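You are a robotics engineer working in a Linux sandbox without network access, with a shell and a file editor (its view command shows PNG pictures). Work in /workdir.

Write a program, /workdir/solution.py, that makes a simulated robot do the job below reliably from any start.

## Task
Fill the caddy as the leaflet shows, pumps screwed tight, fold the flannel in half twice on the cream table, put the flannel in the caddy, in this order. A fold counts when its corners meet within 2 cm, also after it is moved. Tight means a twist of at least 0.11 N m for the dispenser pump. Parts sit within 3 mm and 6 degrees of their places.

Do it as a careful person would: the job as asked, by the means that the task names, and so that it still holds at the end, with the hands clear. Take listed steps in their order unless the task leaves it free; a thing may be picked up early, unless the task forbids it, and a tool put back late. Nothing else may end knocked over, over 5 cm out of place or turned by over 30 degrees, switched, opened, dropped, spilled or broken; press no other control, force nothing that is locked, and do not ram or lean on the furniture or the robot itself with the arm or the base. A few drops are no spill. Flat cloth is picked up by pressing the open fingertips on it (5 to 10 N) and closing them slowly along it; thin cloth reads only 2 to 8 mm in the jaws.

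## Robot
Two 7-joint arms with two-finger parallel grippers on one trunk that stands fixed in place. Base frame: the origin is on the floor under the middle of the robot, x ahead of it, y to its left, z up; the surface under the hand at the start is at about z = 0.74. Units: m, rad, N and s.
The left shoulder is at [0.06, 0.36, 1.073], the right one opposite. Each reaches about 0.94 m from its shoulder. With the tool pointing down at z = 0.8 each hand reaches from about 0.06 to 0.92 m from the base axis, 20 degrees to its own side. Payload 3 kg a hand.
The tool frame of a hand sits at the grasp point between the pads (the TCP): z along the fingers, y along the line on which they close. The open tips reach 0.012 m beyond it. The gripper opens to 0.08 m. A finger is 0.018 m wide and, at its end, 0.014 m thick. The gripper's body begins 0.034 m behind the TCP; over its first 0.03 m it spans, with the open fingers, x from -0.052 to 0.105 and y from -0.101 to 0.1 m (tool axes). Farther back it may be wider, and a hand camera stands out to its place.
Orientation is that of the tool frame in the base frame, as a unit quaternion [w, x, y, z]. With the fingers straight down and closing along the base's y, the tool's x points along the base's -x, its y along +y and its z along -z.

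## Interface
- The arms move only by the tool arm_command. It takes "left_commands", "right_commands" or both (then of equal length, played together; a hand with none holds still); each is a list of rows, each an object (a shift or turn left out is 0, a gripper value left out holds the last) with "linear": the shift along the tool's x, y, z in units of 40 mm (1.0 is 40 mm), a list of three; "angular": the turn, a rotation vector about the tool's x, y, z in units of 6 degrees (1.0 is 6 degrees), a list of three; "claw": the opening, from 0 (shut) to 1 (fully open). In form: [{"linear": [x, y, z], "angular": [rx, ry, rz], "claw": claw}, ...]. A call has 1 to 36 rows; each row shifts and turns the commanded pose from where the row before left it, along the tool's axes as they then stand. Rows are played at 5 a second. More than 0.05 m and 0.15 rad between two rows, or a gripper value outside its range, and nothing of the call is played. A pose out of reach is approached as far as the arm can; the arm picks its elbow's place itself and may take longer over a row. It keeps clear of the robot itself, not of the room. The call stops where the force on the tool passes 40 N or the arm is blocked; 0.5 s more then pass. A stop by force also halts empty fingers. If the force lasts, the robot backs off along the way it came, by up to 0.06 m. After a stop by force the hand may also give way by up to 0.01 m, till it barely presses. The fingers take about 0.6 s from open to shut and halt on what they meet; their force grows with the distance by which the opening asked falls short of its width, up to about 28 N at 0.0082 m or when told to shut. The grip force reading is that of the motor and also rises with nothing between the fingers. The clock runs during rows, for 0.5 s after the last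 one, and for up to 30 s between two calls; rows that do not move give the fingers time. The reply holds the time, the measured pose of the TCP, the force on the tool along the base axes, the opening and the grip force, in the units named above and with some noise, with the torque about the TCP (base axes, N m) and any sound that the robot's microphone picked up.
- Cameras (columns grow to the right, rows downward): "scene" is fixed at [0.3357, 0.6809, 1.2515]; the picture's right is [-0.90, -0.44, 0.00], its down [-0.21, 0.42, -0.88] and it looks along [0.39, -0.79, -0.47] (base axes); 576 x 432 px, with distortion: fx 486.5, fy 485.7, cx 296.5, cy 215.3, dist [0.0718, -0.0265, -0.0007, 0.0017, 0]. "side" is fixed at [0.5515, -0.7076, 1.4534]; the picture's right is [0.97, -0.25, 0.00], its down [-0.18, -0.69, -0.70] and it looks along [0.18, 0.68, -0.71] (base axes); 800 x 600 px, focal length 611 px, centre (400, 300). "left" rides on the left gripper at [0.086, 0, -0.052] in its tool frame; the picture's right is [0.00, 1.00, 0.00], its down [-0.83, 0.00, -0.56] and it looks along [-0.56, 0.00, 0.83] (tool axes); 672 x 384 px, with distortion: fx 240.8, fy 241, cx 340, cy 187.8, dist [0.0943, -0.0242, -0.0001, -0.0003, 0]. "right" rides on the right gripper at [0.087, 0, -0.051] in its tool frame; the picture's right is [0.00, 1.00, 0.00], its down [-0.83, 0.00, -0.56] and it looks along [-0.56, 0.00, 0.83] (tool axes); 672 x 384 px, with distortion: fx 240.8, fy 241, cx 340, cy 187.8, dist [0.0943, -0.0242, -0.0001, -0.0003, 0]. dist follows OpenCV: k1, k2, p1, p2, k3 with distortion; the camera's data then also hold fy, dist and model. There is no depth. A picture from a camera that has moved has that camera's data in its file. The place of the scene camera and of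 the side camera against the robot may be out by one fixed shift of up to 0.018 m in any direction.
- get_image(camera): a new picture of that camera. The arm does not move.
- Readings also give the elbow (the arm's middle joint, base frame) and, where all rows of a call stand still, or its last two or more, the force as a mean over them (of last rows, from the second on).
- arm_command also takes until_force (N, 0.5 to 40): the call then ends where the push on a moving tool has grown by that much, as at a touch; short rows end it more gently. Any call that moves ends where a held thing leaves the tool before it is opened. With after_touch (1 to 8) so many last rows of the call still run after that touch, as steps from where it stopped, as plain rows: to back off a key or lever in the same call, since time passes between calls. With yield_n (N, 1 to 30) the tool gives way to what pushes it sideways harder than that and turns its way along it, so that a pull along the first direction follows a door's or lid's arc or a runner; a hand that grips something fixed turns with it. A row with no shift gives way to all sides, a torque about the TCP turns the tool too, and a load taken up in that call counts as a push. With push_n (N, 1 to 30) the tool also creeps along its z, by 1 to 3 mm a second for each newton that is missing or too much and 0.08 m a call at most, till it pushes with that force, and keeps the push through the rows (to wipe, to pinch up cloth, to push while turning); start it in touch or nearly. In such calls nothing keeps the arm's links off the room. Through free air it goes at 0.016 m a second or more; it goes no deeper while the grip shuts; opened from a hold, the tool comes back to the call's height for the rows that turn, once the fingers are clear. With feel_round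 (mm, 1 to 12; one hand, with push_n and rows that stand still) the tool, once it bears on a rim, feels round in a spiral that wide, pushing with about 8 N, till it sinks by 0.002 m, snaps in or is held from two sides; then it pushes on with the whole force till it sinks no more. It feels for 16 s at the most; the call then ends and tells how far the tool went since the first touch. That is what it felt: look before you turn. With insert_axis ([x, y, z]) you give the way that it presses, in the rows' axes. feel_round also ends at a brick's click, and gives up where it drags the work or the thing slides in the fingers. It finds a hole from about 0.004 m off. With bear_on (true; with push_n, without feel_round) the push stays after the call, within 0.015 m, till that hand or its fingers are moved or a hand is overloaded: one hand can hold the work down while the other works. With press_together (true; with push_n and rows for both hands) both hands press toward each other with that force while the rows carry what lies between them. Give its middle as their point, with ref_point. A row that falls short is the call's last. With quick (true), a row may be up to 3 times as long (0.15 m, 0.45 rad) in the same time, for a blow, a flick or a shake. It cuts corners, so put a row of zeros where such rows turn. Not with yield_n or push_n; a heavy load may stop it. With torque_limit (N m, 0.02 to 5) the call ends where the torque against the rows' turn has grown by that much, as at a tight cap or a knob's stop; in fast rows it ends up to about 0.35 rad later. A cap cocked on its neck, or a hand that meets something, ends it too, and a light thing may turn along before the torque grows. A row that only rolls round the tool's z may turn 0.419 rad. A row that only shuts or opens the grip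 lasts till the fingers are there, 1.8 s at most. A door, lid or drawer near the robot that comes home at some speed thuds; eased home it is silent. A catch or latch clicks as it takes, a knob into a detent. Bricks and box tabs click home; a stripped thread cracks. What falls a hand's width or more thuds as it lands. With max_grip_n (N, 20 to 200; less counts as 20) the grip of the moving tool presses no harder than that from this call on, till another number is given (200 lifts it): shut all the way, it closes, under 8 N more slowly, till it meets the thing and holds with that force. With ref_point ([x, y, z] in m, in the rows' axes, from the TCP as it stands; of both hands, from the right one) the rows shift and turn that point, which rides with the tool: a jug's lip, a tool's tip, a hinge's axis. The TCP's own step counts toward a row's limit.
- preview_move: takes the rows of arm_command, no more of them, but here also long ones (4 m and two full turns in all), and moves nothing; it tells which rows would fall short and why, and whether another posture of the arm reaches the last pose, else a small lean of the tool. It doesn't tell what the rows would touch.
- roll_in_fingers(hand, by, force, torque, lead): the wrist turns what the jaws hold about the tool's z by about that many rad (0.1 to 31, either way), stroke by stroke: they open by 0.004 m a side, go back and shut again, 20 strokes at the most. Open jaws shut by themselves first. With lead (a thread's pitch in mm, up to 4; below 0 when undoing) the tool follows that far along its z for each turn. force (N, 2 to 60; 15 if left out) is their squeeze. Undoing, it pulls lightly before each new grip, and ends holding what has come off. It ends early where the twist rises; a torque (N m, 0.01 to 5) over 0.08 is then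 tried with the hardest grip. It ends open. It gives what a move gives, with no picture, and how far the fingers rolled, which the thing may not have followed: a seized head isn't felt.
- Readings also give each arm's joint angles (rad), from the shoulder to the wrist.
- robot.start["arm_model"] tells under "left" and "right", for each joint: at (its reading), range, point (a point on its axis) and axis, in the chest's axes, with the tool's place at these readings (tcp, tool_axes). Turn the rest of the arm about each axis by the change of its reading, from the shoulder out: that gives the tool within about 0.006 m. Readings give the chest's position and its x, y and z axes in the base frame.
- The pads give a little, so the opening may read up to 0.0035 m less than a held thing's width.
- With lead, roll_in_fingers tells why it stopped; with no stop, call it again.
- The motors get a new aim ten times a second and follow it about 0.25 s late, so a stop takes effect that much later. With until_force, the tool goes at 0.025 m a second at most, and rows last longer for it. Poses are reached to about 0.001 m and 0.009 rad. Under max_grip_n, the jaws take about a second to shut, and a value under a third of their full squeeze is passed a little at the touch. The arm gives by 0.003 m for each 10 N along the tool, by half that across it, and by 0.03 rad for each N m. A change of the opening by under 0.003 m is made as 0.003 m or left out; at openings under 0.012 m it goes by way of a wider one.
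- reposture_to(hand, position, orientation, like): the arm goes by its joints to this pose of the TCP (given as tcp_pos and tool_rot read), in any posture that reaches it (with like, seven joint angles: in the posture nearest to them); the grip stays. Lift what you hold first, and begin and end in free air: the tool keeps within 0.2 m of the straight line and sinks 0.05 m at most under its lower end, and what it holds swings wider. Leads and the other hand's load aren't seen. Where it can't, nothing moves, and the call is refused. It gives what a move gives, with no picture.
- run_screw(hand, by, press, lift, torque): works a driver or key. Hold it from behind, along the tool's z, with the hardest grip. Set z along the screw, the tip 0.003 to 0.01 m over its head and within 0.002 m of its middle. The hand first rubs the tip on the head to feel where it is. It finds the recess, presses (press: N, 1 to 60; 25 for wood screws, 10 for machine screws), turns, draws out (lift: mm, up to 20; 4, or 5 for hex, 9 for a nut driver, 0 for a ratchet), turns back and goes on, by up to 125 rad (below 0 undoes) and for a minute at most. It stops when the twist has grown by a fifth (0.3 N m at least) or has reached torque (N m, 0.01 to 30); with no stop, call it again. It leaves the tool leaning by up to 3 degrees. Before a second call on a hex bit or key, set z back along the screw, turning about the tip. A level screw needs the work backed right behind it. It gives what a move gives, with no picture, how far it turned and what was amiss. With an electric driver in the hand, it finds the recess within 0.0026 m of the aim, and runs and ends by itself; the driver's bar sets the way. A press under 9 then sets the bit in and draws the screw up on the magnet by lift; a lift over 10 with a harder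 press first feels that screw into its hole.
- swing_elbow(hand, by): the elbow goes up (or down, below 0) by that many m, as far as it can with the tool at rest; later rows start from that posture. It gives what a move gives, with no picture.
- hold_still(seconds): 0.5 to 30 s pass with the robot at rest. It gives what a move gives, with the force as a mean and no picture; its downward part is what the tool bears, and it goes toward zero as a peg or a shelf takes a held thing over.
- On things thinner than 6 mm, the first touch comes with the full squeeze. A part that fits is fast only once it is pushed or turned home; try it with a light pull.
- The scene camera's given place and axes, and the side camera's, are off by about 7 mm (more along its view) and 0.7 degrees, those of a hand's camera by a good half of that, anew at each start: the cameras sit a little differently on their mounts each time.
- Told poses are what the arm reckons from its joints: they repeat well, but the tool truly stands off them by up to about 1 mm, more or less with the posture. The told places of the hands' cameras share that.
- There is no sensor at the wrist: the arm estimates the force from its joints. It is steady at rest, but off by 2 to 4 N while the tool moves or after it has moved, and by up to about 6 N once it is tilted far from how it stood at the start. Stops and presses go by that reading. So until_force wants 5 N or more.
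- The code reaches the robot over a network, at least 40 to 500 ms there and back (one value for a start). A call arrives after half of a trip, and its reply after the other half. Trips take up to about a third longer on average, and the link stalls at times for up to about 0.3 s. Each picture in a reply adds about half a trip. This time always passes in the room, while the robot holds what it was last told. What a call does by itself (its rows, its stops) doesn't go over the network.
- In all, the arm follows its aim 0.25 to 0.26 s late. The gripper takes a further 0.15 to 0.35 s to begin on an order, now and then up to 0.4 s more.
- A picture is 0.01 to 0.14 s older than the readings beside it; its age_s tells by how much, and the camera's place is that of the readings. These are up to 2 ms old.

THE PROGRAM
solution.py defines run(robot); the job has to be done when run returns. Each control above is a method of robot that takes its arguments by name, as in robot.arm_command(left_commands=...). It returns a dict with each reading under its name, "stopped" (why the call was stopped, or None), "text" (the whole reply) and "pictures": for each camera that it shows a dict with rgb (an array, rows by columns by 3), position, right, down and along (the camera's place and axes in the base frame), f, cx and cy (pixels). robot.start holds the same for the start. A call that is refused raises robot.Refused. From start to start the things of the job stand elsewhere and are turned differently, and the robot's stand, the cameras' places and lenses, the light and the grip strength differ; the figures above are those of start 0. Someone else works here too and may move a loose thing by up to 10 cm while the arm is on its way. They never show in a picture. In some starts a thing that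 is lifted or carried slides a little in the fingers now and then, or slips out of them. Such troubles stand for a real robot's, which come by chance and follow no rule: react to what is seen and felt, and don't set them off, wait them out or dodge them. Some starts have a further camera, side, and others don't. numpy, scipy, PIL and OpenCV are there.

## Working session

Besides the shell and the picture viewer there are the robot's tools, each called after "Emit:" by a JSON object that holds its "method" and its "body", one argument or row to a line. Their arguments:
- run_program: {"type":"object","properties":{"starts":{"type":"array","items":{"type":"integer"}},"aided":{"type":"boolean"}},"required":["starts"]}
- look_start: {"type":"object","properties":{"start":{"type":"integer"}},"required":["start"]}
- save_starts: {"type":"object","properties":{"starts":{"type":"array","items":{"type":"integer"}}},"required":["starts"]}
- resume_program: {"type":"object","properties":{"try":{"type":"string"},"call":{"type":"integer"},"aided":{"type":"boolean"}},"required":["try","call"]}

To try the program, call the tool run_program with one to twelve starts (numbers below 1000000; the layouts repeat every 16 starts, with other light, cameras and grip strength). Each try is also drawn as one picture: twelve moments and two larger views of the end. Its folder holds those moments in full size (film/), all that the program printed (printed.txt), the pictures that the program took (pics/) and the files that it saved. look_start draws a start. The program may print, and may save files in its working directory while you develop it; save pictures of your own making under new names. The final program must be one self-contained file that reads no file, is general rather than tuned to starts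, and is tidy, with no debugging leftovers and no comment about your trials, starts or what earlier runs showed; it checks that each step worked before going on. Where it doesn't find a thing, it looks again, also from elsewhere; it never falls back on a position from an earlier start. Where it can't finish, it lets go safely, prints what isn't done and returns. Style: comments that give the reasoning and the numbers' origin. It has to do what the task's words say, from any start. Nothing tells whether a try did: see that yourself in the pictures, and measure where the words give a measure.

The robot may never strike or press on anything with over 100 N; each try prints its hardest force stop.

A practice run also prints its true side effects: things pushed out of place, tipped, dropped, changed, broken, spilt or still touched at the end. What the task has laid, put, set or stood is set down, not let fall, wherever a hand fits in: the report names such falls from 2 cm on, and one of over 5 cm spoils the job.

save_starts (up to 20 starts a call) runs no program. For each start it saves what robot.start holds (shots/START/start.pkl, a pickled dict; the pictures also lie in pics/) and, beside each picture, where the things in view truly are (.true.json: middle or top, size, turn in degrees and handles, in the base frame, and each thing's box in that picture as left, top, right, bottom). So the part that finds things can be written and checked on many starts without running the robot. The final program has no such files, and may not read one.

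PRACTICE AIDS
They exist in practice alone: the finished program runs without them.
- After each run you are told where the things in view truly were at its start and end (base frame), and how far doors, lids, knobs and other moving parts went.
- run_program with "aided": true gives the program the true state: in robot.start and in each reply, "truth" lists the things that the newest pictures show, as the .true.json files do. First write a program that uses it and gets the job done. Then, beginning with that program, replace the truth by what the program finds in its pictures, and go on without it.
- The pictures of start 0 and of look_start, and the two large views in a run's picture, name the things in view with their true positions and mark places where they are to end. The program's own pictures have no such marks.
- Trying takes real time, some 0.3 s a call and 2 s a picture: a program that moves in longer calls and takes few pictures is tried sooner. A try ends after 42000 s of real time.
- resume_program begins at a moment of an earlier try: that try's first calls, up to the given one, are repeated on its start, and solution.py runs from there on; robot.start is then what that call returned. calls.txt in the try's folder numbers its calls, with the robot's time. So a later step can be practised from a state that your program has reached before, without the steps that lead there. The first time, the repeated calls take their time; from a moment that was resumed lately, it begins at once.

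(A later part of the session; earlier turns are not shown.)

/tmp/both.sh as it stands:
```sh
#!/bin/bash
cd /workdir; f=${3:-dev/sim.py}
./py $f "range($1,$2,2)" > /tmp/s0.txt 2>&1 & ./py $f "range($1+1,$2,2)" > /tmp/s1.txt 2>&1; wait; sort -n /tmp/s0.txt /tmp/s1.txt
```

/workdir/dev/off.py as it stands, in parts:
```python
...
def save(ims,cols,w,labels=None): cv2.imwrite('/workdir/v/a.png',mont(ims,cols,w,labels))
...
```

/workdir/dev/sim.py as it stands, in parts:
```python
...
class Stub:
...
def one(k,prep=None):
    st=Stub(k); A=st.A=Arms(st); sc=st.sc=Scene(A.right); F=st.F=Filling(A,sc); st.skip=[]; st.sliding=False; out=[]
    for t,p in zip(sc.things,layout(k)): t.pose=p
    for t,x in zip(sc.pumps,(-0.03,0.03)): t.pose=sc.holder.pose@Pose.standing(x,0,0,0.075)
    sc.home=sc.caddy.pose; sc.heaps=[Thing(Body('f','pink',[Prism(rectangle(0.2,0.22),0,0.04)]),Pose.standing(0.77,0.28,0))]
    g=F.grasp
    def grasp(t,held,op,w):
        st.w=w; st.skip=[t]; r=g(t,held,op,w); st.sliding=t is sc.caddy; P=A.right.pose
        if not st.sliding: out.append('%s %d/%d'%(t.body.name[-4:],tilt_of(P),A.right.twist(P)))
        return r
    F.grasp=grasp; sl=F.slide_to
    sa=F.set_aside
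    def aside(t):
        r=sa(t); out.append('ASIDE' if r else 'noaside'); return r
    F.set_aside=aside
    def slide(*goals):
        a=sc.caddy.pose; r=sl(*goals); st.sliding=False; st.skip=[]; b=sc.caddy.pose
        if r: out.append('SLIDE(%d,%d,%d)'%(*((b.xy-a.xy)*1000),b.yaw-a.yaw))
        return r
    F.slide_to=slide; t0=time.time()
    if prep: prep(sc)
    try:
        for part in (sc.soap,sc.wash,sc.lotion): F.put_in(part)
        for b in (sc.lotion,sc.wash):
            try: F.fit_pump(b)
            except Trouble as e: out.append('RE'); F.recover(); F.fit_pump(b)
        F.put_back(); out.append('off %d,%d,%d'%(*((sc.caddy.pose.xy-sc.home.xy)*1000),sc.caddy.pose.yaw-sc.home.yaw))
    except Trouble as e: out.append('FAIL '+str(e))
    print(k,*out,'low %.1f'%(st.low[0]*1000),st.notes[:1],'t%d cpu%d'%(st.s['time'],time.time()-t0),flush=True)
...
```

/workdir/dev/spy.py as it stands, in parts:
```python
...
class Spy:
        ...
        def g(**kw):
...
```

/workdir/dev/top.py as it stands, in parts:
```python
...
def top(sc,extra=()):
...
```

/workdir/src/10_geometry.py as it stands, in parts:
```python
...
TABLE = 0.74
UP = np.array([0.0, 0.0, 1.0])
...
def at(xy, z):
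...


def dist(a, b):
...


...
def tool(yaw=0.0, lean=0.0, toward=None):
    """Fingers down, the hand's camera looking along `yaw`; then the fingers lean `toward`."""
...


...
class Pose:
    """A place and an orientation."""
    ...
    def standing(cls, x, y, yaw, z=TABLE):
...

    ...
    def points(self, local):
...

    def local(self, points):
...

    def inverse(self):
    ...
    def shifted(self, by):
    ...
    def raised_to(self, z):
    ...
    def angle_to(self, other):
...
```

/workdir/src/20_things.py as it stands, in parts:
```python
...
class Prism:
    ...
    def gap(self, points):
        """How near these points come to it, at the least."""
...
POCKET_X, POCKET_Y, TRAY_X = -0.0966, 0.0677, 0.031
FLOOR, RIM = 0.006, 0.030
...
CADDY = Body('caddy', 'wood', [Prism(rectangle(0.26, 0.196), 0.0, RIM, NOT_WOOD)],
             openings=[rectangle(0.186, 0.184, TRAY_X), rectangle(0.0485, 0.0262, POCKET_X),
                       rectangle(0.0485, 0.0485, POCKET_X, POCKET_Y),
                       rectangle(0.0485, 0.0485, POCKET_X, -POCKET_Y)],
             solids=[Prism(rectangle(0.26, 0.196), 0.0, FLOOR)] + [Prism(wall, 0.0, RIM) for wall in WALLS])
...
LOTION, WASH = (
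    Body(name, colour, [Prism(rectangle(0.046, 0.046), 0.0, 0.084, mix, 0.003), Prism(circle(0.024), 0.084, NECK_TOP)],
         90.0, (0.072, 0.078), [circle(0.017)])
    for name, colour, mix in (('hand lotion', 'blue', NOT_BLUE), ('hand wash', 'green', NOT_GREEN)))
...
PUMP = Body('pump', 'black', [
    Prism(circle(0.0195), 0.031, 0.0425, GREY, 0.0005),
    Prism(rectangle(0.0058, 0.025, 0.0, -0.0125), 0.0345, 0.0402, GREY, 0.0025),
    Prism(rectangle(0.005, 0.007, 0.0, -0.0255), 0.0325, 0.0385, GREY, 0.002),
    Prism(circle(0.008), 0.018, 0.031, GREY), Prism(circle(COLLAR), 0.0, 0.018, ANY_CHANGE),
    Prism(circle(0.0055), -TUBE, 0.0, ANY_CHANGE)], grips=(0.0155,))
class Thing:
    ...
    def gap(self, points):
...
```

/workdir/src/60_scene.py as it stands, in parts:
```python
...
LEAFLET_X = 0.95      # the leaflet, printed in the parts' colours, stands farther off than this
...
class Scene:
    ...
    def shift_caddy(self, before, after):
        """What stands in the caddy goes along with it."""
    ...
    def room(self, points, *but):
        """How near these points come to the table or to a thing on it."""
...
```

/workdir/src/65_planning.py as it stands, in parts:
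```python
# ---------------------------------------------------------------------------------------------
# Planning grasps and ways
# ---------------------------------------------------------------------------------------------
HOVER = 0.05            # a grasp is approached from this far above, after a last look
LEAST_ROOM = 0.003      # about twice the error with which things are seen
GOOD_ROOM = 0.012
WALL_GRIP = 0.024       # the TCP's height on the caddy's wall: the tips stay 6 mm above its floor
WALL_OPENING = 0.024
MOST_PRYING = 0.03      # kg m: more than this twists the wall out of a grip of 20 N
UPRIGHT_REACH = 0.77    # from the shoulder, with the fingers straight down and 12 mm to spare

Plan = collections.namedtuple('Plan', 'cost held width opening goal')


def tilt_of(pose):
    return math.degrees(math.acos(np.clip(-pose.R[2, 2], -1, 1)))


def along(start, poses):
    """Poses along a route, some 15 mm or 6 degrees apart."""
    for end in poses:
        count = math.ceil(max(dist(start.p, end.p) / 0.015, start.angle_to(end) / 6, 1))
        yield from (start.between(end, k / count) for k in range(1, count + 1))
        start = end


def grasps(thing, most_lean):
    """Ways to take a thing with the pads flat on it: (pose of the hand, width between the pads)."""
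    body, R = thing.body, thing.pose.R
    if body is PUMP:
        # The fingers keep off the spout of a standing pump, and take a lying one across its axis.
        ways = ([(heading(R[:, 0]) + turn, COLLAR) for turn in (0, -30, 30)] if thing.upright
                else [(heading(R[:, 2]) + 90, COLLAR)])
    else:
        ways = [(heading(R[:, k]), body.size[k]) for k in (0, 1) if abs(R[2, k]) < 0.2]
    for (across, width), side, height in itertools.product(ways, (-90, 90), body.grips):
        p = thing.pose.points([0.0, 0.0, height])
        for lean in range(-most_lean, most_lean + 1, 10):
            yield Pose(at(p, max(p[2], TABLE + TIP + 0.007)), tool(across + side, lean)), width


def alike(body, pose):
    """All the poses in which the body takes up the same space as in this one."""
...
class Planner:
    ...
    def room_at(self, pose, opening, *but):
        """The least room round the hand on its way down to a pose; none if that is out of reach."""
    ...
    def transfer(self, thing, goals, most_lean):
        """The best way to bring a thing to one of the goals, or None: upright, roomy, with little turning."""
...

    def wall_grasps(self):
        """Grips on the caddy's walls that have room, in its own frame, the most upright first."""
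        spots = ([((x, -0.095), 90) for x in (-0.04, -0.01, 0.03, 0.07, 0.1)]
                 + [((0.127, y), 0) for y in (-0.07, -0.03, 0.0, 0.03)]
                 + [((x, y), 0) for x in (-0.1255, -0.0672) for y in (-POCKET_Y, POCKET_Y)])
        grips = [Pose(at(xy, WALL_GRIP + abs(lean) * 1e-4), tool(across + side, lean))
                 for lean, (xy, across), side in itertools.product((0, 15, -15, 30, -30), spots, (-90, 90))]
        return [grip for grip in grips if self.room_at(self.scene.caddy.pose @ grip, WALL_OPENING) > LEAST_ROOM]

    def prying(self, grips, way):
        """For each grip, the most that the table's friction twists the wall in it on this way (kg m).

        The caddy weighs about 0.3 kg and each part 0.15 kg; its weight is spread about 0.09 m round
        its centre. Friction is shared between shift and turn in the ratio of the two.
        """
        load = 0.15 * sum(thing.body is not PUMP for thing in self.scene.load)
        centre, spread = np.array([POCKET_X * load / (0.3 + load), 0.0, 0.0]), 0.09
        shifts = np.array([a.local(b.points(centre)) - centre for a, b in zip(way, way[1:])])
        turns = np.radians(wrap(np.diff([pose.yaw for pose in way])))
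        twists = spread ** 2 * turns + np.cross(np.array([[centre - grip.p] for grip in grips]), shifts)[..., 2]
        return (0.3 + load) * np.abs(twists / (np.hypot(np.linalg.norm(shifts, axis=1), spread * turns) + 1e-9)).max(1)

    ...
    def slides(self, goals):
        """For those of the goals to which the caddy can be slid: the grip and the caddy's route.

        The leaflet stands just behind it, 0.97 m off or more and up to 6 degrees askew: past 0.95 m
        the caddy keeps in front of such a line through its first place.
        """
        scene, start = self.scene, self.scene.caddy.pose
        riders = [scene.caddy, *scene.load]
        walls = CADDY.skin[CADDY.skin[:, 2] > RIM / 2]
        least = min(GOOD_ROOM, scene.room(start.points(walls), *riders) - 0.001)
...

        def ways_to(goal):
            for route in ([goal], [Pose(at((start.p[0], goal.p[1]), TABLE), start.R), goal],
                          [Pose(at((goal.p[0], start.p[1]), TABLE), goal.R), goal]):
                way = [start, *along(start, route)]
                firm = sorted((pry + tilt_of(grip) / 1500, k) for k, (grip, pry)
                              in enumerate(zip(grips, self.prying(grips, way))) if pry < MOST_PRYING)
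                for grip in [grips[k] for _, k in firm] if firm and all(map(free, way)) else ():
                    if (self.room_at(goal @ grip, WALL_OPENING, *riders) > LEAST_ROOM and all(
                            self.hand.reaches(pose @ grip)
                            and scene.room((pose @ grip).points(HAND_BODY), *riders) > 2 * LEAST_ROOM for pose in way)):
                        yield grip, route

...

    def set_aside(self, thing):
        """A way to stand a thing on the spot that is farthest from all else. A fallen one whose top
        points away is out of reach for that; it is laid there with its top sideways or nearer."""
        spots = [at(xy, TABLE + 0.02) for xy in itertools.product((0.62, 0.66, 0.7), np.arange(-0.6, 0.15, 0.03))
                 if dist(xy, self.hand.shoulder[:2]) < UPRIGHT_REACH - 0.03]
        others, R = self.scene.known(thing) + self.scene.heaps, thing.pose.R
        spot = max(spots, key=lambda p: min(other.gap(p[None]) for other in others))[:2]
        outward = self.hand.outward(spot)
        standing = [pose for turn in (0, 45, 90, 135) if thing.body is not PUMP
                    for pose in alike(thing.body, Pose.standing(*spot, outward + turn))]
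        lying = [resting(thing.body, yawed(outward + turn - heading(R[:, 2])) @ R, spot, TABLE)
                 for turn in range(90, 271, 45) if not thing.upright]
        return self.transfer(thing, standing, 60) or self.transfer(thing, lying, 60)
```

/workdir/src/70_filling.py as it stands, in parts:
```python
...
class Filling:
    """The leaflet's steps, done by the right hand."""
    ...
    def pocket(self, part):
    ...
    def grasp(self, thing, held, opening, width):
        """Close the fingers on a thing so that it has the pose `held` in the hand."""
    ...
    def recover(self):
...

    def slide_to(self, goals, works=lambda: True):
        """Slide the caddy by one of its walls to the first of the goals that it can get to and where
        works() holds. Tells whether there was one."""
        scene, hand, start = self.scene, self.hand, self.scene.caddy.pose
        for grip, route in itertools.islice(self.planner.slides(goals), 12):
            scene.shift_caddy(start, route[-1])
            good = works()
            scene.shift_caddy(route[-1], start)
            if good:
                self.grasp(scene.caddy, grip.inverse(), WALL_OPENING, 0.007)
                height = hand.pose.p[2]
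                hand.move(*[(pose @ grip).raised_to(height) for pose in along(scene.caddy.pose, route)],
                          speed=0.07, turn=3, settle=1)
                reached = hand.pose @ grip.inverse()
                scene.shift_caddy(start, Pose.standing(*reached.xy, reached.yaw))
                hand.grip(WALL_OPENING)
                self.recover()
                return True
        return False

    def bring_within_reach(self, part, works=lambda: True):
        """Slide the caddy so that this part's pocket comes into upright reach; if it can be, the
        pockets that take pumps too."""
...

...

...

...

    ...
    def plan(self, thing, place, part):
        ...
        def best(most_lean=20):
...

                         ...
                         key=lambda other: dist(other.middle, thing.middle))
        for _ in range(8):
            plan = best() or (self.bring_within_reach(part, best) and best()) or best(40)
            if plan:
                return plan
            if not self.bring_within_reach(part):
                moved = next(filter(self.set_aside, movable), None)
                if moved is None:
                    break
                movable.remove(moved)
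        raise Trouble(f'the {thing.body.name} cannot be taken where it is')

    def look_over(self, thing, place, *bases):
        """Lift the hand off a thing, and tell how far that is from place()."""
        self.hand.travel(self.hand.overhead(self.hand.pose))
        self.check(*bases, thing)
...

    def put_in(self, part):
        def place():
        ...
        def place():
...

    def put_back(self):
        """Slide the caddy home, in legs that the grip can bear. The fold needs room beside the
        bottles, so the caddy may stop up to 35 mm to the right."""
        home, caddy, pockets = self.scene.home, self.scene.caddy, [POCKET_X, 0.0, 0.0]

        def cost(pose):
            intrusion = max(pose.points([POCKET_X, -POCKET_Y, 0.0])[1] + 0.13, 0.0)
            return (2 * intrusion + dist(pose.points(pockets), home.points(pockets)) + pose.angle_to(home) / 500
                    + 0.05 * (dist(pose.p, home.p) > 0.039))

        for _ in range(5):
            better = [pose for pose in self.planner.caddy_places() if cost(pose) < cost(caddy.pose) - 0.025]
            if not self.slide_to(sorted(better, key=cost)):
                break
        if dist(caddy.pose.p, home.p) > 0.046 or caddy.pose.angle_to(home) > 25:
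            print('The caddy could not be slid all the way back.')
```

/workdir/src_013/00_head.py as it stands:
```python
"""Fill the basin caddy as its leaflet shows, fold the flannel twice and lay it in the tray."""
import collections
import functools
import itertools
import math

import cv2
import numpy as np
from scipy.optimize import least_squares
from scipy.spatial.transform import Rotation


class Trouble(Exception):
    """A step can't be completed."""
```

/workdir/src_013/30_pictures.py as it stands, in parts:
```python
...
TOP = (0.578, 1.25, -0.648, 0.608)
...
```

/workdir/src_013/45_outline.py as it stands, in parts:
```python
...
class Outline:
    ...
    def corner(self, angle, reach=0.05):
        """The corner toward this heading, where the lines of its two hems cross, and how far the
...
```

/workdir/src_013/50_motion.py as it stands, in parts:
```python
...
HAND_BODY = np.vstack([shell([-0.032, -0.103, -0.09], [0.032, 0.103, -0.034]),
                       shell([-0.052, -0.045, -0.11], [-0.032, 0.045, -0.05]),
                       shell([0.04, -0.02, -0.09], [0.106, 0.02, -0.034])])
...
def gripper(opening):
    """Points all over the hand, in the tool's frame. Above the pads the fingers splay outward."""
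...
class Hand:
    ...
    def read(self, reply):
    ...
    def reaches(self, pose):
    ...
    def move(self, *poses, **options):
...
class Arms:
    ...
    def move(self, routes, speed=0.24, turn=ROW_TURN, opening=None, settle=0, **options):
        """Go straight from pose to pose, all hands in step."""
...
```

View /workdir/v/a.png

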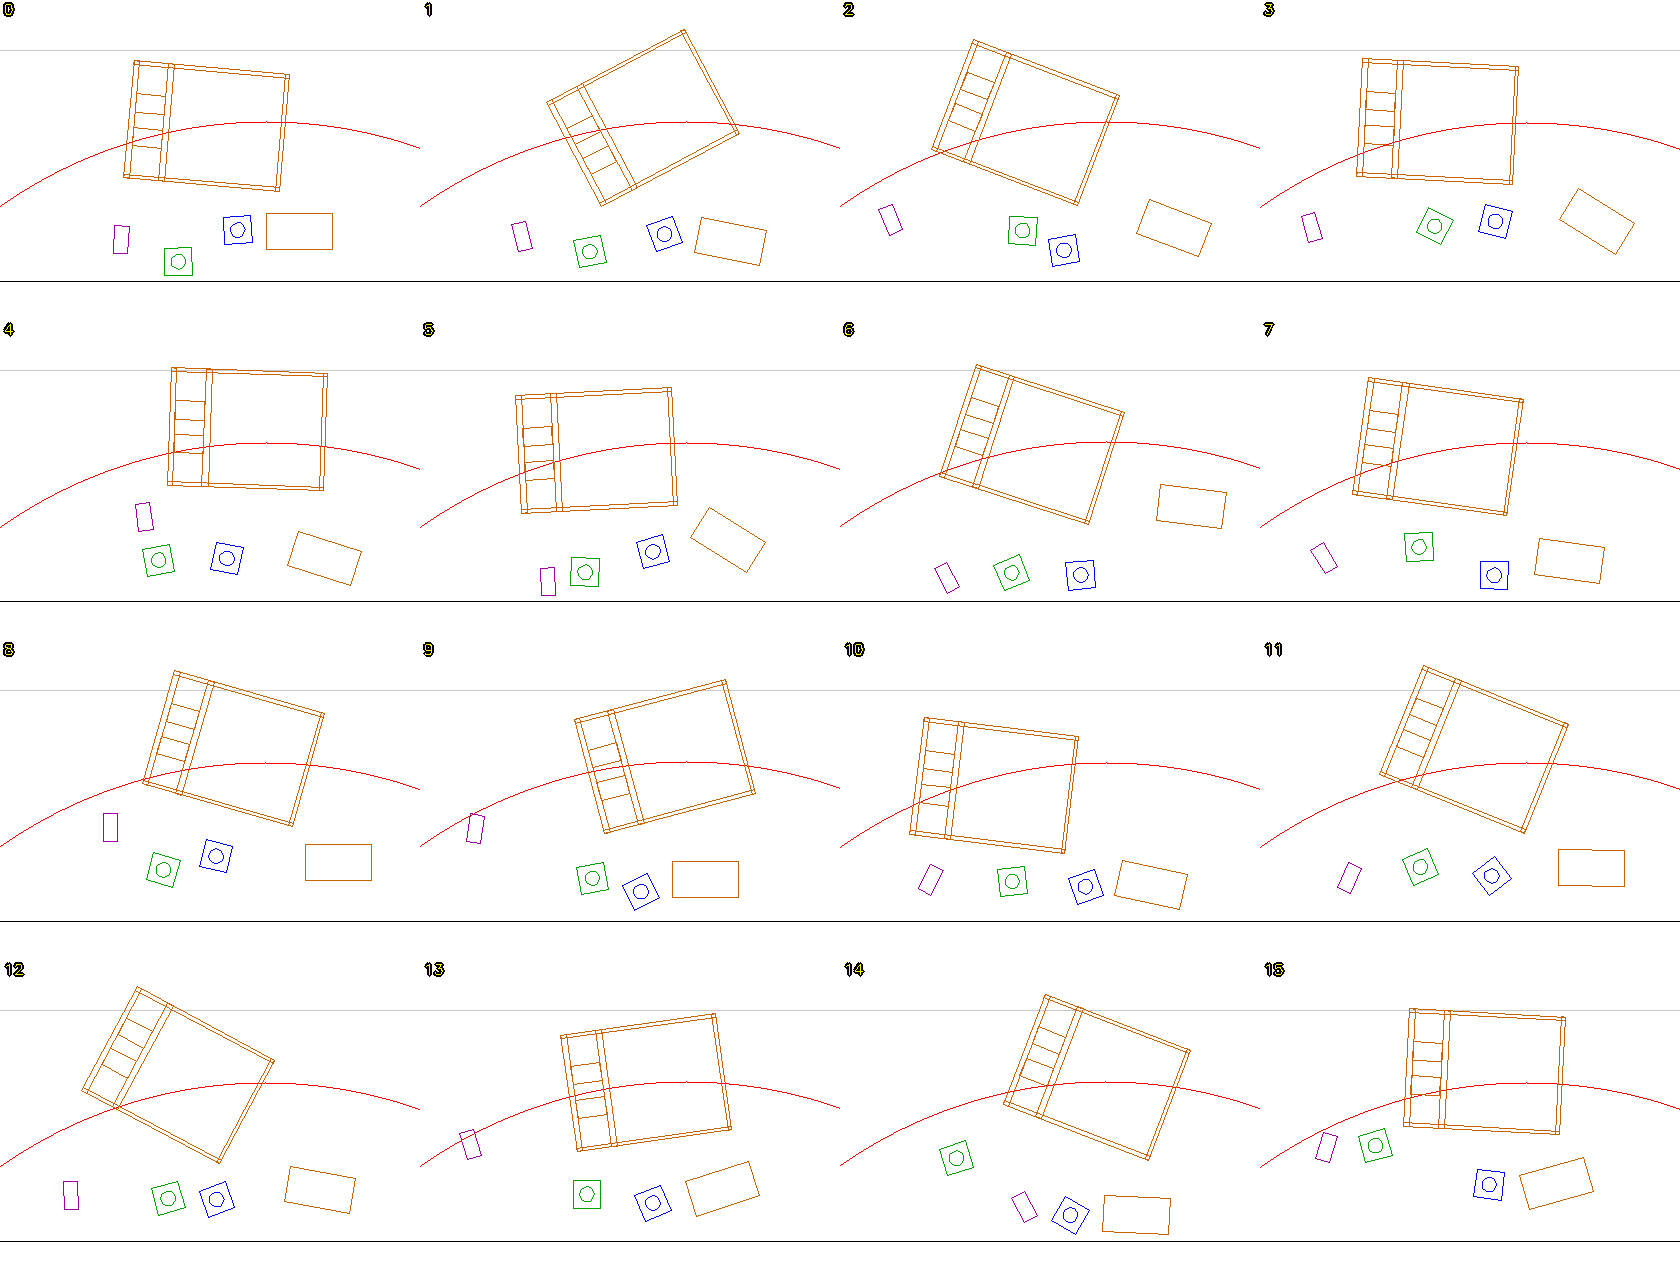

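```bash
cd /workdir && python3 - <<'E'
f='src/65_planning.py'
s=open(f).read()
a=s.index("    def wall_grasps("); b=s.index("    def prying(")
s=s[:a]+'''    def wall_grasps(self):
        """Grips on the caddy's walls, in its own frame, that have room beside what stands in it."""
        scene = self.scene
        spots = ([((x, -0.095), 90) for x in (-0.04, -0.01, 0.03, 0.07, 0.1)]
                 + [((0.127, y), 0) for y in (-0.07, -0.03, 0.0, 0.03)]
                 + [((x, y), 0) for x in (-0.1255, -0.0672) for y in (-POCKET_Y, POCKET_Y)])
        grips = [Pose(at(xy, WALL_GRIP + abs(lean) * 1e-4), tool(across + side, lean))
                 for lean, (xy, across), side in itertools.product((0, 15, -15, 30, -30), spots, (-90, 90))]
        return [grip for grip in grips if all(
            thing.gap((scene.caddy.pose @ grip).points(gripper(WALL_OPENING)) + UP * above) > LEAST_ROOM
            for thing in (scene.caddy, *scene.load) for above in (0.0, HOVER / 2, HOVER))]

'''+s[b:]
a=s.index("        def ways_to(goal):"); b=s.index("    def set_aside(")
s=s[:a]+'''        def grip_for(begin, end):
            way = [begin, *along(begin, [end])]
            firm = sorted((pry + tilt_of(grip) / 1500, k) for k, (grip, pry)
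                          in enumerate(zip(grips, self.prying(grips, way))) if pry < MOST_PRYING)
            for grip in [grips[k] for _, k in firm] if firm and all(map(free, way)) else ():
                if (all(self.room_at(pose @ grip, WALL_OPENING, *riders) > LEAST_ROOM for pose in (begin, end))
                        and all(scene.room((pose @ grip).points(HAND_BODY), *riders) > 2 * LEAST_ROOM for pose in way)):
                    return grip
            return None

        for goal in filter(free, goals if grips else ()):
            # Straight there, else sideways first or last, with a new grip at the corner.
            for route in ([goal], [Pose(at((start.p[0], goal.p[1]), TABLE), start.R), goal],
                          [Pose(at((goal.p[0], start.p[1]), TABLE), goal.R), goal]):
                legs = [(grip_for(begin, end), end) for begin, end in zip([start] + route, route)]
                if all(grip for grip, _ in legs):
                    yield legs
                    break

'''+s[b:]
s=s.replace("can be slid: the grip and the caddy's route.","can be slid: the legs, as (grip, end).")
open(f,'w').write(s)
f='src/70_filling.py'
s=open(f).read()
a=s.index("    def slide_to("); b=s.index("    def bring_within_reach(")
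s=s[:a]+'''    def slide(self, grip, end):
        """Slide the caddy over the table by one of its walls, and look where it got to."""
        scene, hand, start = self.scene, self.hand, self.scene.caddy.pose
        self.grasp(scene.caddy, grip.inverse(), WALL_OPENING, 0.007)
        hand.move(*[(pose @ grip).raised_to(hand.pose.p[2]) for pose in along(scene.caddy.pose, [end])],
                  speed=0.07, turn=3, settle=1)
        reached = hand.pose @ grip.inverse()
        scene.shift_caddy(start, Pose.standing(*reached.xy, reached.yaw))
        hand.grip(WALL_OPENING)
        self.recover()

    def slide_to(self, goals, works=lambda: True):
        """Slide the caddy to the first of the goals that it can get to and where works() holds.
        Tells whether there was one."""
        scene, start = self.scene, self.scene.caddy.pose
        for legs in itertools.islice(self.planner.slides(goals), 12):
            scene.shift_caddy(start, legs[-1][1])
            good = works()
            scene.shift_caddy(legs[-1][1], start)
            if good:
                for grip, end in legs:
                    self.slide(grip, end)
                    if dist(scene.caddy.pose.p, end.p) > 0.01 or scene.caddy.pose.angle_to(end) > 5:
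                        break
                return True
        return False

'''+s[b:]
open(f,'w').write(s)
f='dev/sim.py'
s=open(f).read()
s=s.replace("sl=F.slide_to","sl=F.slide").replace("F.slide_to=slide","F.slide=slide").replace("        if r: out.append('SLIDE","        out.append('SLIDE")
s=s.replace("        for part in (sc.soap,sc.wash,sc.lotion): F.put_in(part)\n","""        F.put_in(sc.soap)
        first=os.environ.get('LF') and F.planner.transfer(sc.lotion,alike(LOTION,F.pocket(sc.lotion)),int(os.environ['LF']))
        for part in (sc.lotion,sc.wash) if first else (sc.wash,sc.lotion): F.put_in(part)
""")
open(f,'w').write(s)
E
/tmp/both.sh 0 16; LF=30 /tmp/both.sh 0 16
```

```text
0 SLIDE(-20,-35,15) soap 9/64 wash 0/-14 tion 9/-90 SLIDE(0,95,0) SLIDE(-99,0,-15) pump 0/2 pump 0/8 SLIDE(120,0,0) SLIDE(0,-59,0) off 0,0,0 low 3.4 [] t163 cpu17
The caddy could not be slid all the way back.
The caddy could not be slid all the way back.
The caddy could not be slid all the way back.
1 soap 0/-101 wash 0/-5 tion 10/-73 SLIDE(-120,210,0) pump 0/-6 pump 0/0 SLIDE(120,-209,0) off 0,0,0 low 3.4 [] t135 cpu16
2 SLIDE(-40,0,14) SLIDE(0,-34,0) soap 0/-8 wash 0/-106 SLIDE(0,155,0) SLIDE(-99,0,0) tion 10/2 SLIDE(0,-60,0) pump 0/16 pump 0/22 SLIDE(140,0,0) SLIDE(0,-79,0) off 0,-19,14 low 3.5 [] t194 cpu16
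3 soap 19/74 wash 0/48 SLIDE(0,90,0) SLIDE(-159,0,0) tion 0/-19 pump 0/6 pump 0/11 SLIDE(99,0,15) SLIDE(0,-90,0) SLIDE(-19,-19,-15) SLIDE(79,19,0) off 0,0,0 low 3.5 [] t181 cpu9
4 soap 19/-9 ASIDE soap 9/-89 wash 0/-6 tion 0/-18 ASIDE FAIL the hand lotion cannot be taken where it is low 10.4 [] t69 cpu29
5 soap 9/-110 wash 0/-18 SLIDE(0,90,0) SLIDE(-139,0,0) tion 0/-80 pump 0/2 pump 0/7 SLIDE(99,0,30) SLIDE(0,-59,0) SLIDE(20,-29,0) off -20,0,29 low 3.5 [] t165 cpu11
6 soap 19/-87 wash 0/6 SLIDE(-59,-19,15) tion 10/0 SLIDE(-40,-15,0) pump 0/2 pump 0/7 SLIDE(99,34,-15) off 0,0,0 low 3.4 [] t137 cpu16
7 soap 19/-88 wash 0/-13 SLIDE(0,90,0) SLIDE(-140,0,0) tion 0/-96 pump 0/26 pump 0/2 SLIDE(140,0,0) SLIDE(0,-110,0) off 0,-19,0 low 3.4 [] t154 cpu16
8 soap 19/-111 wash 0/57 tion 0/-21 ASIDE SLIDE(-140,29,0) tion 0/0 pump 0/8 pump 0/13 SLIDE(120,0,0) SLIDE(0,-29,0) off -20,0,0 low 3.4 [] t156 cpu17
9 soap 0/52 wash 0/-94 SLIDE(-99,209,14) tion 0/-71 pump 0/0 pump 0/6 SLIDE(79,-209,-14) off -20,0,0 low 3.4 [] t134 cpu10
10 soap 9/-53 wash 0/-8 SLIDE(0,30,0) SLIDE(-99,0,0) tion 0/-74 pump 0/21 pump 0/27 SLIDE(0,-65,0) SLIDE(99,0,0) off 0,-34,0 low 3.5 [] t152 cpu15
11 SLIDE(0,-35,30) soap 9/37 wash 0/6 SLIDE(0,185,0) SLIDE(-160,0,-14) tion 0/31 pump 0/6 pump 0/12 SLIDE(160,0,0) SLIDE(0,-150,0) off 0,0,15 low 3.4 [] t170 cpu21
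12 SLIDE(0,-35,0) SLIDE(0,0,45) soap 0/61 wash 0/-89 SLIDE(0,155,0) SLIDE(-139,0,-15) tion 9/11 SLIDE(-20,-29,0) pump 0/-4 pump 0/1 SLIDE(40,-109,0) SLIDE(120,19,0) off 0,0,29 low 3.4 [] t197 cpu25
13 soap 0/77 wash 0/-15 SLIDE(0,180,0) SLIDE(-140,0,-14) tion 0/-72 SLIDE(0,-30,14) pump 0/21 pump 0/26 SLIDE(60,-59,15) SLIDE(39,-90,0) off -40,0,15 low 3.4 [] t167 cpu16
14 SLIDE(-40,-20,14) soap 0/-74 wash 0/-3 SLIDE(0,230,0) SLIDE(-99,0,-14) tion 9/53 SLIDE(0,-30,14) pump 0/0 pump 0/5 SLIDE(140,0,0) SLIDE(0,-180,0) SLIDE(0,30,-14) SLIDE(0,-30,0) off 0,0,0 low 3.0 [] t205 cpu38
15 SLIDE(-20,0,0) SLIDE(0,-34,0) soap 29/-43 wash 0/-4 SLIDE(0,214,0) SLIDE(-159,0,0) tion 0/-103 pump 0/18 pump 0/23 SLIDE(99,0,15) SLIDE(0,-120,0) off -80,60,15 low 3.4 [] t187 cpu29
0 SLIDE(-20,-35,15) soap 9/64 tion 9/-90 wash 0/-14 SLIDE(0,95,0) SLIDE(-99,0,-15) pump 0/2 pump 0/8 SLIDE(120,0,0) SLIDE(0,-59,0) off 0,0,0 low 3.4 [] t163 cpu17
The caddy could not be slid all the way back.
The caddy could not be slid all the way back.
1 soap 0/-101 tion 10/-73 wash 0/-5 SLIDE(-120,210,0) pump 0/-6 pump 0/0 SLIDE(120,-209,0) off 0,0,0 low 3.1 [] t134 cpu16
2 SLIDE(-40,0,14) SLIDE(0,-34,0) soap 0/-8 tion 19/92 wash 0/-16 SLIDE(-59,0,0) pump 0/16 pump 0/22 SLIDE(99,34,-15) off 0,0,0 low 3.5 [] t147 cpu10
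3 soap 19/74 wash 0/48 SLIDE(0,90,0) SLIDE(-159,0,0) tion 0/-19 pump 0/6 pump 0/11 SLIDE(99,0,15) SLIDE(0,-90,0) SLIDE(-19,-19,-15) SLIDE(79,19,0) off 0,0,0 low 3.5 [] t181 cpu10
4 soap 19/-9 ASIDE soap 9/-89 wash 0/-6 tion 0/-18 ASIDE FAIL the hand lotion cannot be taken where it is low 10.4 [] t69 cpu30
5 soap 9/-110 wash 0/-18 SLIDE(0,90,0) SLIDE(-139,0,0) tion 0/-80 pump 0/2 pump 0/7 SLIDE(99,0,30) SLIDE(0,-59,0) SLIDE(20,-29,0) off -20,0,29 low 3.5 [] t165 cpu11
6 soap 19/-87 wash 0/6 SLIDE(-59,-19,15) tion 10/0 SLIDE(-40,-15,0) pump 0/2 pump 0/7 SLIDE(99,34,-15) off 0,0,0 low 3.4 [] t137 cpu16
7 soap 19/-88 wash 0/-13 SLIDE(0,90,0) SLIDE(-140,0,0) tion 0/-96 pump 0/26 pump 0/2 SLIDE(140,0,0) SLIDE(0,-110,0) off 0,-19,0 low 3.4 [] t154 cpu17
8 soap 19/-111 wash 0/57 tion 0/-21 ASIDE SLIDE(-140,29,0) tion 0/0 pump 0/8 pump 0/13 SLIDE(120,0,0) SLIDE(0,-29,0) off -20,0,0 low 3.4 [] t156 cpu17
9 soap 0/52 tion 19/-71 wash 0/-4 SLIDE(-60,120,0) SLIDE(0,-120,0) SLIDE(20,0,15) pump 0/0 pump 0/6 off -40,0,15 low 3.4 [] t131 cpu17
10 soap 9/-53 wash 0/-8 SLIDE(0,30,0) SLIDE(-99,0,0) tion 0/-74 pump 0/21 pump 0/27 SLIDE(0,-65,0) SLIDE(99,0,0) off 0,-34,0 low 3.5 [] t152 cpu15
11 SLIDE(0,-35,30) soap 9/37 SLIDE(0,245,0) SLIDE(-99,0,45) tion 0/31 wash 0/6 pump 0/6 pump 0/-17 SLIDE(60,-209,-15) SLIDE(0,30,0) SLIDE(-99,0,-44) SLIDE(139,0,0) SLIDE(0,-30,0) off 0,0,15 low 3.4 [] t212 cpu24
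12 SLIDE(0,-35,0) SLIDE(0,0,45) soap 0/61 SLIDE(0,155,0) SLIDE(-99,0,30) tion 0/101 wash 0/0 pump 0/-4 pump 0/1 SLIDE(79,-120,0) SLIDE(-79,0,-45) SLIDE(0,-19,0) SLIDE(99,20,0) off 0,0,29 low 3.4 [] t205 cpu23
13 soap 0/77 tion 19/-72 wash 0/-15 SLIDE(0,90,0) SLIDE(-99,0,-15) SLIDE(-20,0,0) pump 0/21 pump 0/26 SLIDE(120,0,15) SLIDE(0,-90,0) off 0,0,0 low 3.4 [] t161 cpu24
14 SLIDE(-40,-20,14) soap 0/-74 tion 19/-36 wash 0/-3 SLIDE(0,170,0) SLIDE(-99,0,0) pump 0/0 pump 0/5 SLIDE(140,0,0) SLIDE(0,-150,0) SLIDE(0,30,-14) SLIDE(0,-30,0) off 0,0,0 low 3.0 [] t189 cpu33
15 SLIDE(-20,0,0) SLIDE(0,-34,0) soap 29/-43 tion 29/-103 wash 0/-4 SLIDE(0,125,0) SLIDE(-120,0,-15) pump 0/18 pump 0/23 SLIDE(120,0,14) SLIDE(0,-89,0) off -20,0,0 low 0.3 [] t181 cpu34
```

```bash
cd /workdir && python3 - <<'E'
f='src/65_planning.py'
s=open(f).read()
a=s.index("    def wall_grasps("); b=s.index("    def set_aside(")
s=s[:a]+s[b:]
s=s.replace("""WALL_GRIP = 0.024       # the TCP's height on the caddy's wall: the tips stay 6 mm above its floor
WALL_OPENING = 0.024
MOST_PRYING = 0.03      # kg m: more than this twists the wall out of a grip of 20 N
""","")
open(f,'w').write(s)
open('src/67_sliding.py','w').write('''# ---------------------------------------------------------------------------------------------
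# Planning slides. A pump is screwed with the fingers straight down, and the far pocket stands
# beyond that reach. So the caddy is slid nearer by one of its walls, and afterwards slid back.
# ---------------------------------------------------------------------------------------------
WALL_GRIP = 0.024       # the TCP's height on the caddy's wall: the tips stay 6 mm above its floor
WALL_OPENING = 0.024
MOST_PRYING = 0.03      # kg m: friction on more than this pries open pads 18 mm wide that press with 20 N
NEW_GRIP = 0.25         # taking hold anew takes as long as sliding so far
POCKETS = Pose.standing(POCKET_X, 0.0, 0.0, 0.0)
STEPS = [step for step in itertools.product((-1, 0, 1), repeat=3) if any(step)]


class SlideSearch:
    """A search over a grid of the caddy's poses: its middle pocket's place (20 mm) and its yaw (10 degrees)."""

    def __init__(self, scene):
        self.scene, self.start = scene, scene.caddy.pose
        self.riders = [scene.caddy, *scene.load]
        self.walls = CADDY.skin[CADDY.skin[:, 2] > RIM / 2]
        self.least = min(GOOD_ROOM, scene.room(self.start.points(self.walls), *self.riders) - 0.001)
        self.backs = [max(pose.points(self.walls), key=lambda point: point[0]) for pose in (scene.home, self.start)]

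    def wall_grips(self):
        """Grips on the caddy's walls, in its own frame, that have room beside what stands in it."""
        spots = ([((x, -0.095), 90) for x in (-0.04, 0.0, 0.05)] + [((0.127, y), 0) for y in (-0.06, 0.0, 0.06)]
                 + [((x, y), 0) for x in (-0.1255, -0.0672) for y in (-POCKET_Y, POCKET_Y)])
        grips = [Pose(at(xy, WALL_GRIP + abs(lean) * 1e-4), tool(across + side, lean))
                 for lean, (xy, across), side in itertools.product((0, 15, -15, 30, -30), spots, (-90, 90))]
        return [grip for grip in grips if all(
            thing.gap((self.start @ grip).points(gripper(WALL_OPENING)) + UP * above) > LEAST_ROOM
            for thing in self.riders for above in (0.0, HOVER / 2, HOVER))]

    @functools.lru_cache(maxsize=4096)
    def pose(self, node):
        return (self.start @ POCKETS).shifted(at(node, 0.0) * 0.02).turned(10 * node[2]) @ POCKETS.inverse()

    @functools.lru_cache(maxsize=4096)
    def free(self, node):
        """The leaflet stands just behind the caddy, 0.97 m off or more and up to 6 degrees askew: past
        0.95 m the caddy keeps in front of such a line through where it has stood."""
        pose, home = self.pose(node), self.scene.home
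        points = pose.points(self.walls)
        limit = np.max([x + 0.005 - 0.1 * np.abs(points[:, 1] - y) for x, y, _ in self.backs], axis=0)
        return (np.all(points[:, 0] < np.maximum(limit, LEAFLET_X)) and points[:, 0].min() > TOP[0] - 0.02
                and abs(pose.p[1] - home.p[1] - 0.08) < 0.2 and pose.angle_to(home) < 65
                and self.scene.room(points, *self.riders) > self.least)

    def holds(self, node, grip):
        pose = self.pose(node) @ grip
        return (self.scene.hand.reaches(pose) and self.scene.hand.reaches(pose.shifted(UP * HOVER))
                and self.scene.room(pose.points(gripper(WALL_OPENING)), *self.riders) > 2 * LEAST_ROOM)

    @functools.lru_cache(maxsize=4096)
    def steps(self, turns, grip):
        """The steps from this yaw on which the table's friction doesn't pry the grip open, with their effort.

        The caddy weighs about 0.3 kg and each part 0.15 kg; the weight is spread about 0.09 m round
        its centre. Friction is shared between shift and turn in the ratio of the two.
        """
        load = 0.15 * sum(thing.body is not PUMP for thing in self.scene.load)
        centre, spread, found = POCKETS.p * load / (0.3 + load), 0.09, []
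        for x, y, turn in STEPS:
            shift = self.pose((0, 0, turns)).local(self.pose((x, y, turns + turn)).points(centre)) - centre
            arc = spread * math.radians(10 * turn)
            way = math.hypot(np.linalg.norm(shift), arc)
            prying = (0.3 + load) * abs(spread * arc + np.cross(centre - grip.p, shift)[2]) / way
            found += [((x, y, turn), way * (1 + prying / MOST_PRYING / 2))] * int(prying < MOST_PRYING)
        return found

    def routes(self, penalty):
        """Lists of legs (grip, poses), by rising effort plus penalty(last pose), both in m."""
        grips, queue, done, order = self.wall_grips(), [], set(), itertools.count()

        def push(effort, node, grip, path):
            if (node, grip) not in done:
                heapq.heappush(queue, (effort, next(order), node, grip, path))

        push(0.0, (0, 0, 0), None, [])
        while queue and queue[0][0] < math.inf:
            effort, _, node, grip, path = heapq.heappop(queue)
            if node is None:
                yield [(grip, [self.pose(node) for _, node in leg]) for grip, leg in itertools.groupby(path, lambda s: s[0])]
            elif (node, grip) not in done:
                done.add((node, grip))
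                if grip is None:
                    push(effort + penalty(self.pose(node)), None, None, path)
                    for grip in grips:
                        push(effort + NEW_GRIP + tilt_of(grip) / 300, node, grip, path)
                elif self.free(node) and self.holds(node, grip):
                    push(effort, node, None, path)
                    for step, cost in self.steps(node[2], grip):
                        after = tuple(a + b for a, b in zip(node, step))
                        push(effort + cost, after, grip, path + [(grip, after)])


''')
s=open('src/00_head.py').read().replace("import functools\n","import functools\nimport heapq\n"); open('src/00_head.py','w').write(s)
f='src/70_filling.py'
s=open(f).read()
a=s.index("    def slide("); b=s.index("    def set_aside(")
s=s[:a]+'''    def slide(self, grip, poses):
        """Slide the caddy over the table by one of its walls. Tells whether it was then seen at the end."""
        scene, hand, start = self.scene, self.hand, self.scene.caddy.pose
        self.grasp(scene.caddy, grip.inverse(), WALL_OPENING, 0.007)
        hand.move(*[(pose @ grip).raised_to(hand.pose.p[2]) for pose in poses], speed=0.07, turn=3, settle=1)
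        reached = hand.pose @ grip.inverse()
        scene.shift_caddy(start, Pose.standing(*reached.xy, reached.yaw))
        hand.grip(WALL_OPENING)
        self.recover()
        return dist(scene.caddy.pose.p, poses[-1].p) < 0.008 and scene.caddy.pose.angle_to(poses[-1]) < 4

    def bring_within_reach(self, part, works):
        """Slide the caddy to where works() holds and this part's pocket is in upright reach; if it
        can be, the pockets that take pumps too. Tells whether there was such a place."""
        scene, start = self.scene, self.scene.caddy.pose

        def beyond(pose):
            return np.array([max(dist(pose.points([POCKET_X, y, 0.0])[:2], self.hand.shoulder[:2]) - UPRIGHT_REACH, 0.0)
                             for y in (self.pockets[part], -POCKET_Y, POCKET_Y)])

        def penalty(pose):
            over = beyond(pose)
            return over @ [20, 3, 3] + NEW_GRIP * over.any() if over[0] < 0.6 * beyond(start)[0] else math.inf

        for legs in itertools.islice(SlideSearch(scene).routes(penalty), 12 if beyond(start)[0] else 0):
            end = legs[-1][1][-1]
            scene.shift_caddy(start, end)
            good = works()
            scene.shift_caddy(end, start)
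            if good:
                all(self.slide(*leg) for leg in legs)
                return True
        return False

'''+s[b:]
a=s.index("        for _ in range(8):\n            plan = best()"); b=s.index("    def look_over(")
s=s[:a]+'''        for _ in range(8):
            plan = best()
            if not plan and self.bring_within_reach(part, best):
                continue
            plan = plan or best(40)
            if plan:
                return plan
            moved = next(filter(self.set_aside, movable), None)
            if moved is None:
                break
            movable.remove(moved)
        raise Trouble(f'the {thing.body.name} cannot be taken where it is')

'''+s[b:]
a=s.index("    def put_back(")
s=s[:a]+'''    def put_back(self):
        """Slide the caddy home, well within the 5 cm and 30 degrees allowed. The fold needs room
        beside the bottles, so it may end a little to the right."""
        home = self.scene.home

        def penalty(pose):
            intrusion = max(pose.points([POCKET_X, -POCKET_Y, 0.0])[1] + 0.13, 0.0)
            off, turned = dist(pose.p, home.p), pose.angle_to(home)
            return 6 * intrusion + 3 * off + turned / 150 + 10 * max(off - 0.03, 0.0) + (off > 0.04 or turned > 18)

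        for _ in range(4):
            if all(self.slide(*leg) for leg in next(SlideSearch(self.scene).routes(penalty))):
                break
        if dist(self.scene.caddy.pose.p, home.p) > 0.048 or self.scene.caddy.pose.angle_to(home) > 28:
            print('The caddy could not be slid all the way back.')


'''
open(f,'w').write(s)
E
/tmp/both.sh 0 16
```

```text
0 SLIDE(-36,17,40) soap 9/64 wash 0/-14 tion 0/-90 pump 0/2 pump 0/8 SLIDE(-10,-14,-20) SLIDE(23,17,-10) off -23,19,9 low 3.4 [] t140 cpu9
1 soap 0/-101 wash 0/-5 tion 10/-73 SLIDE(-15,53,-10) SLIDE(-109,-2,-29) pump 0/23 pump 0/29 SLIDE(125,-30,40) off 0,20,0 low 3.5 [] t139 cpu7
2 SLIDE(-30,-45,30) soap 0/-8 wash 0/-106 tion 10/2 SLIDE(-73,0,-19) pump 0/16 pump 0/22 SLIDE(83,24,-9) off -19,-19,0 low 3.5 [] t142 cpu13
3 soap 19/74 wash 0/48 SLIDE(0,80,0) SLIDE(-159,0,0) tion 0/-19 pump 0/6 pump 0/11 SLIDE(156,-79,9) off -3,0,10 low 3.5 [] t150 cpu12
4 soap 19/-9 ASIDE soap 9/-89 wash 0/-6 tion 0/-18 ASIDE FAIL the hand lotion cannot be taken where it is low 10.4 [] t69 cpu14
5 soap 9/-110 wash 0/-18 SLIDE(-136,80,-10) tion 0/-80 pump 0/2 pump 0/7 SLIDE(133,-78,20) off -3,2,10 low 3.5 [] t137 cpu11
6 soap 19/-87 wash 0/6 SLIDE(-143,96,10) tion 0/0 pump 0/2 pump 0/7 SLIDE(143,-96,-9) off 0,0,0 low 3.4 [] t143 cpu13
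7 soap 19/-88 wash 0/-13 SLIDE(-140,80,0) tion 0/-96 pump 0/26 pump 0/2 SLIDE(136,-80,9) off -3,0,10 low 3.4 [] t141 cpu13
8 soap 19/-111 wash 0/57 SLIDE(0,39,0) SLIDE(-3,-23,10) SLIDE(0,220,0) SLIDE(-183,-20,10) tion 0/-21 pump 0/8 pump 0/13 SLIDE(186,-216,-19) off 0,0,0 low 3.4 [] t189 cpu17
9 soap 0/52 wash 0/-94 SLIDE(-33,217,-20) SLIDE(-70,-51,29) tion 0/-71 pump 0/0 pump 0/6 SLIDE(84,74,-10) SLIDE(0,-239,0) off -19,0,0 low 3.4 [] t166 cpu13
10 soap 9/-53 wash 0/-8 SLIDE(-99,20,0) tion 0/-74 pump 0/21 pump 0/27 SLIDE(96,-40,9) off -3,-20,10 low 3.5 [] t130 cpu11
11 SLIDE(-50,-86,30) soap 0/37 wash 0/6 tion 9/31 SLIDE(-16,99,-10) SLIDE(-72,6,-19) pump 0/6 pump 0/12 SLIDE(140,0,0) off 0,20,0 low 3.4 [] t148 cpu18
12 SLIDE(-34,-89,40) soap 0/61 wash 0/-89 tion 9/11 SLIDE(-109,62,-29) pump 0/25 pump 0/1 SLIDE(140,0,0) off -4,-26,10 low 3.4 [] t143 cpu17
13 soap 0/77 wash 0/-15 SLIDE(-16,179,-10) SLIDE(-71,-48,30) tion 0/-72 pump 0/21 pump 0/-3 SLIDE(68,-110,-20) off -20,19,0 low 3.4 [] t155 cpu14
14 SLIDE(-53,-21,40) soap 0/-74 wash 0/-3 tion 19/-36 pump 0/0 pump 0/5 SLIDE(-16,95,-10) SLIDE(70,-74,-29) off 0,0,0 low 3.0 [] t146 cpu15
15 soap 29/-43 ASIDE soap 10/-90 wash 0/-4 tion 0/-103 ASIDE SLIDE(-71,50,30) tion 0/0 pump 0/18 pump 0/-6 SLIDE(51,89,-29) SLIDE(0,-140,0) off -20,0,0 low 3.4 [] t184 cpu25
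```

```bash
cd /workdir && cat > /tmp/a.py <<'E'
from top import *
d=json.load(open('/workdir/shots/4/pics/000_side.true.json' if os.path.exists('/workdir/shots/4/pics/000_side.true.json') else '/workdir/shots/4/pics/000_scene.true.json')); d=d['things'] if isinstance(d,dict) else d
print([t['name'] for t in d])
ims=[]
b=Filling.bring_within_reach
def br(s,part,works):
    ims.append(top(s.scene)[40:360,100:520]); S=SlideSearch(s.scene); G=S.wall_grips()
    print(part.body.name,len(G),[(g.p[:2].round(3).tolist(),round(g.yaw),round(tilt_of(g))) for g in G if S.holds((0,0,0),g)],S.free((0,0,0)))
    r=b(s,part,works); print(r); return r
Filling.bring_within_reach=br
one(4); save(ims,4,420)
E
./py /tmp/a.py
```

```text
['caddy', 'hand wash bottle', 'hand lotion bottle', 'soap bar', 'dispenser pump', 'dispenser pump', 'flannel', 'cream table', 'caddy', 'pump holder']
soap 76 [([-0.067, -0.068], -90, 0), ([0.127, 0.0], -90, 15)] False
False
hand lotion 43 [([0.127, 0.0], -90, 15)] False
False
hand lotion 43 [([0.0, -0.095], 0, 0), ([0.127, 0.0], -90, 15), ([0.05, -0.095], 0, 15), ([0.0, -0.095], 180, 30), ([0.05, -0.095], 0, 30)] False
False
4 soap 19/-9 ASIDE soap 9/-89 wash 0/-6 tion 0/-18 ASIDE FAIL the hand lotion cannot be taken where it is low 10.4 [] t69 cpu14
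```

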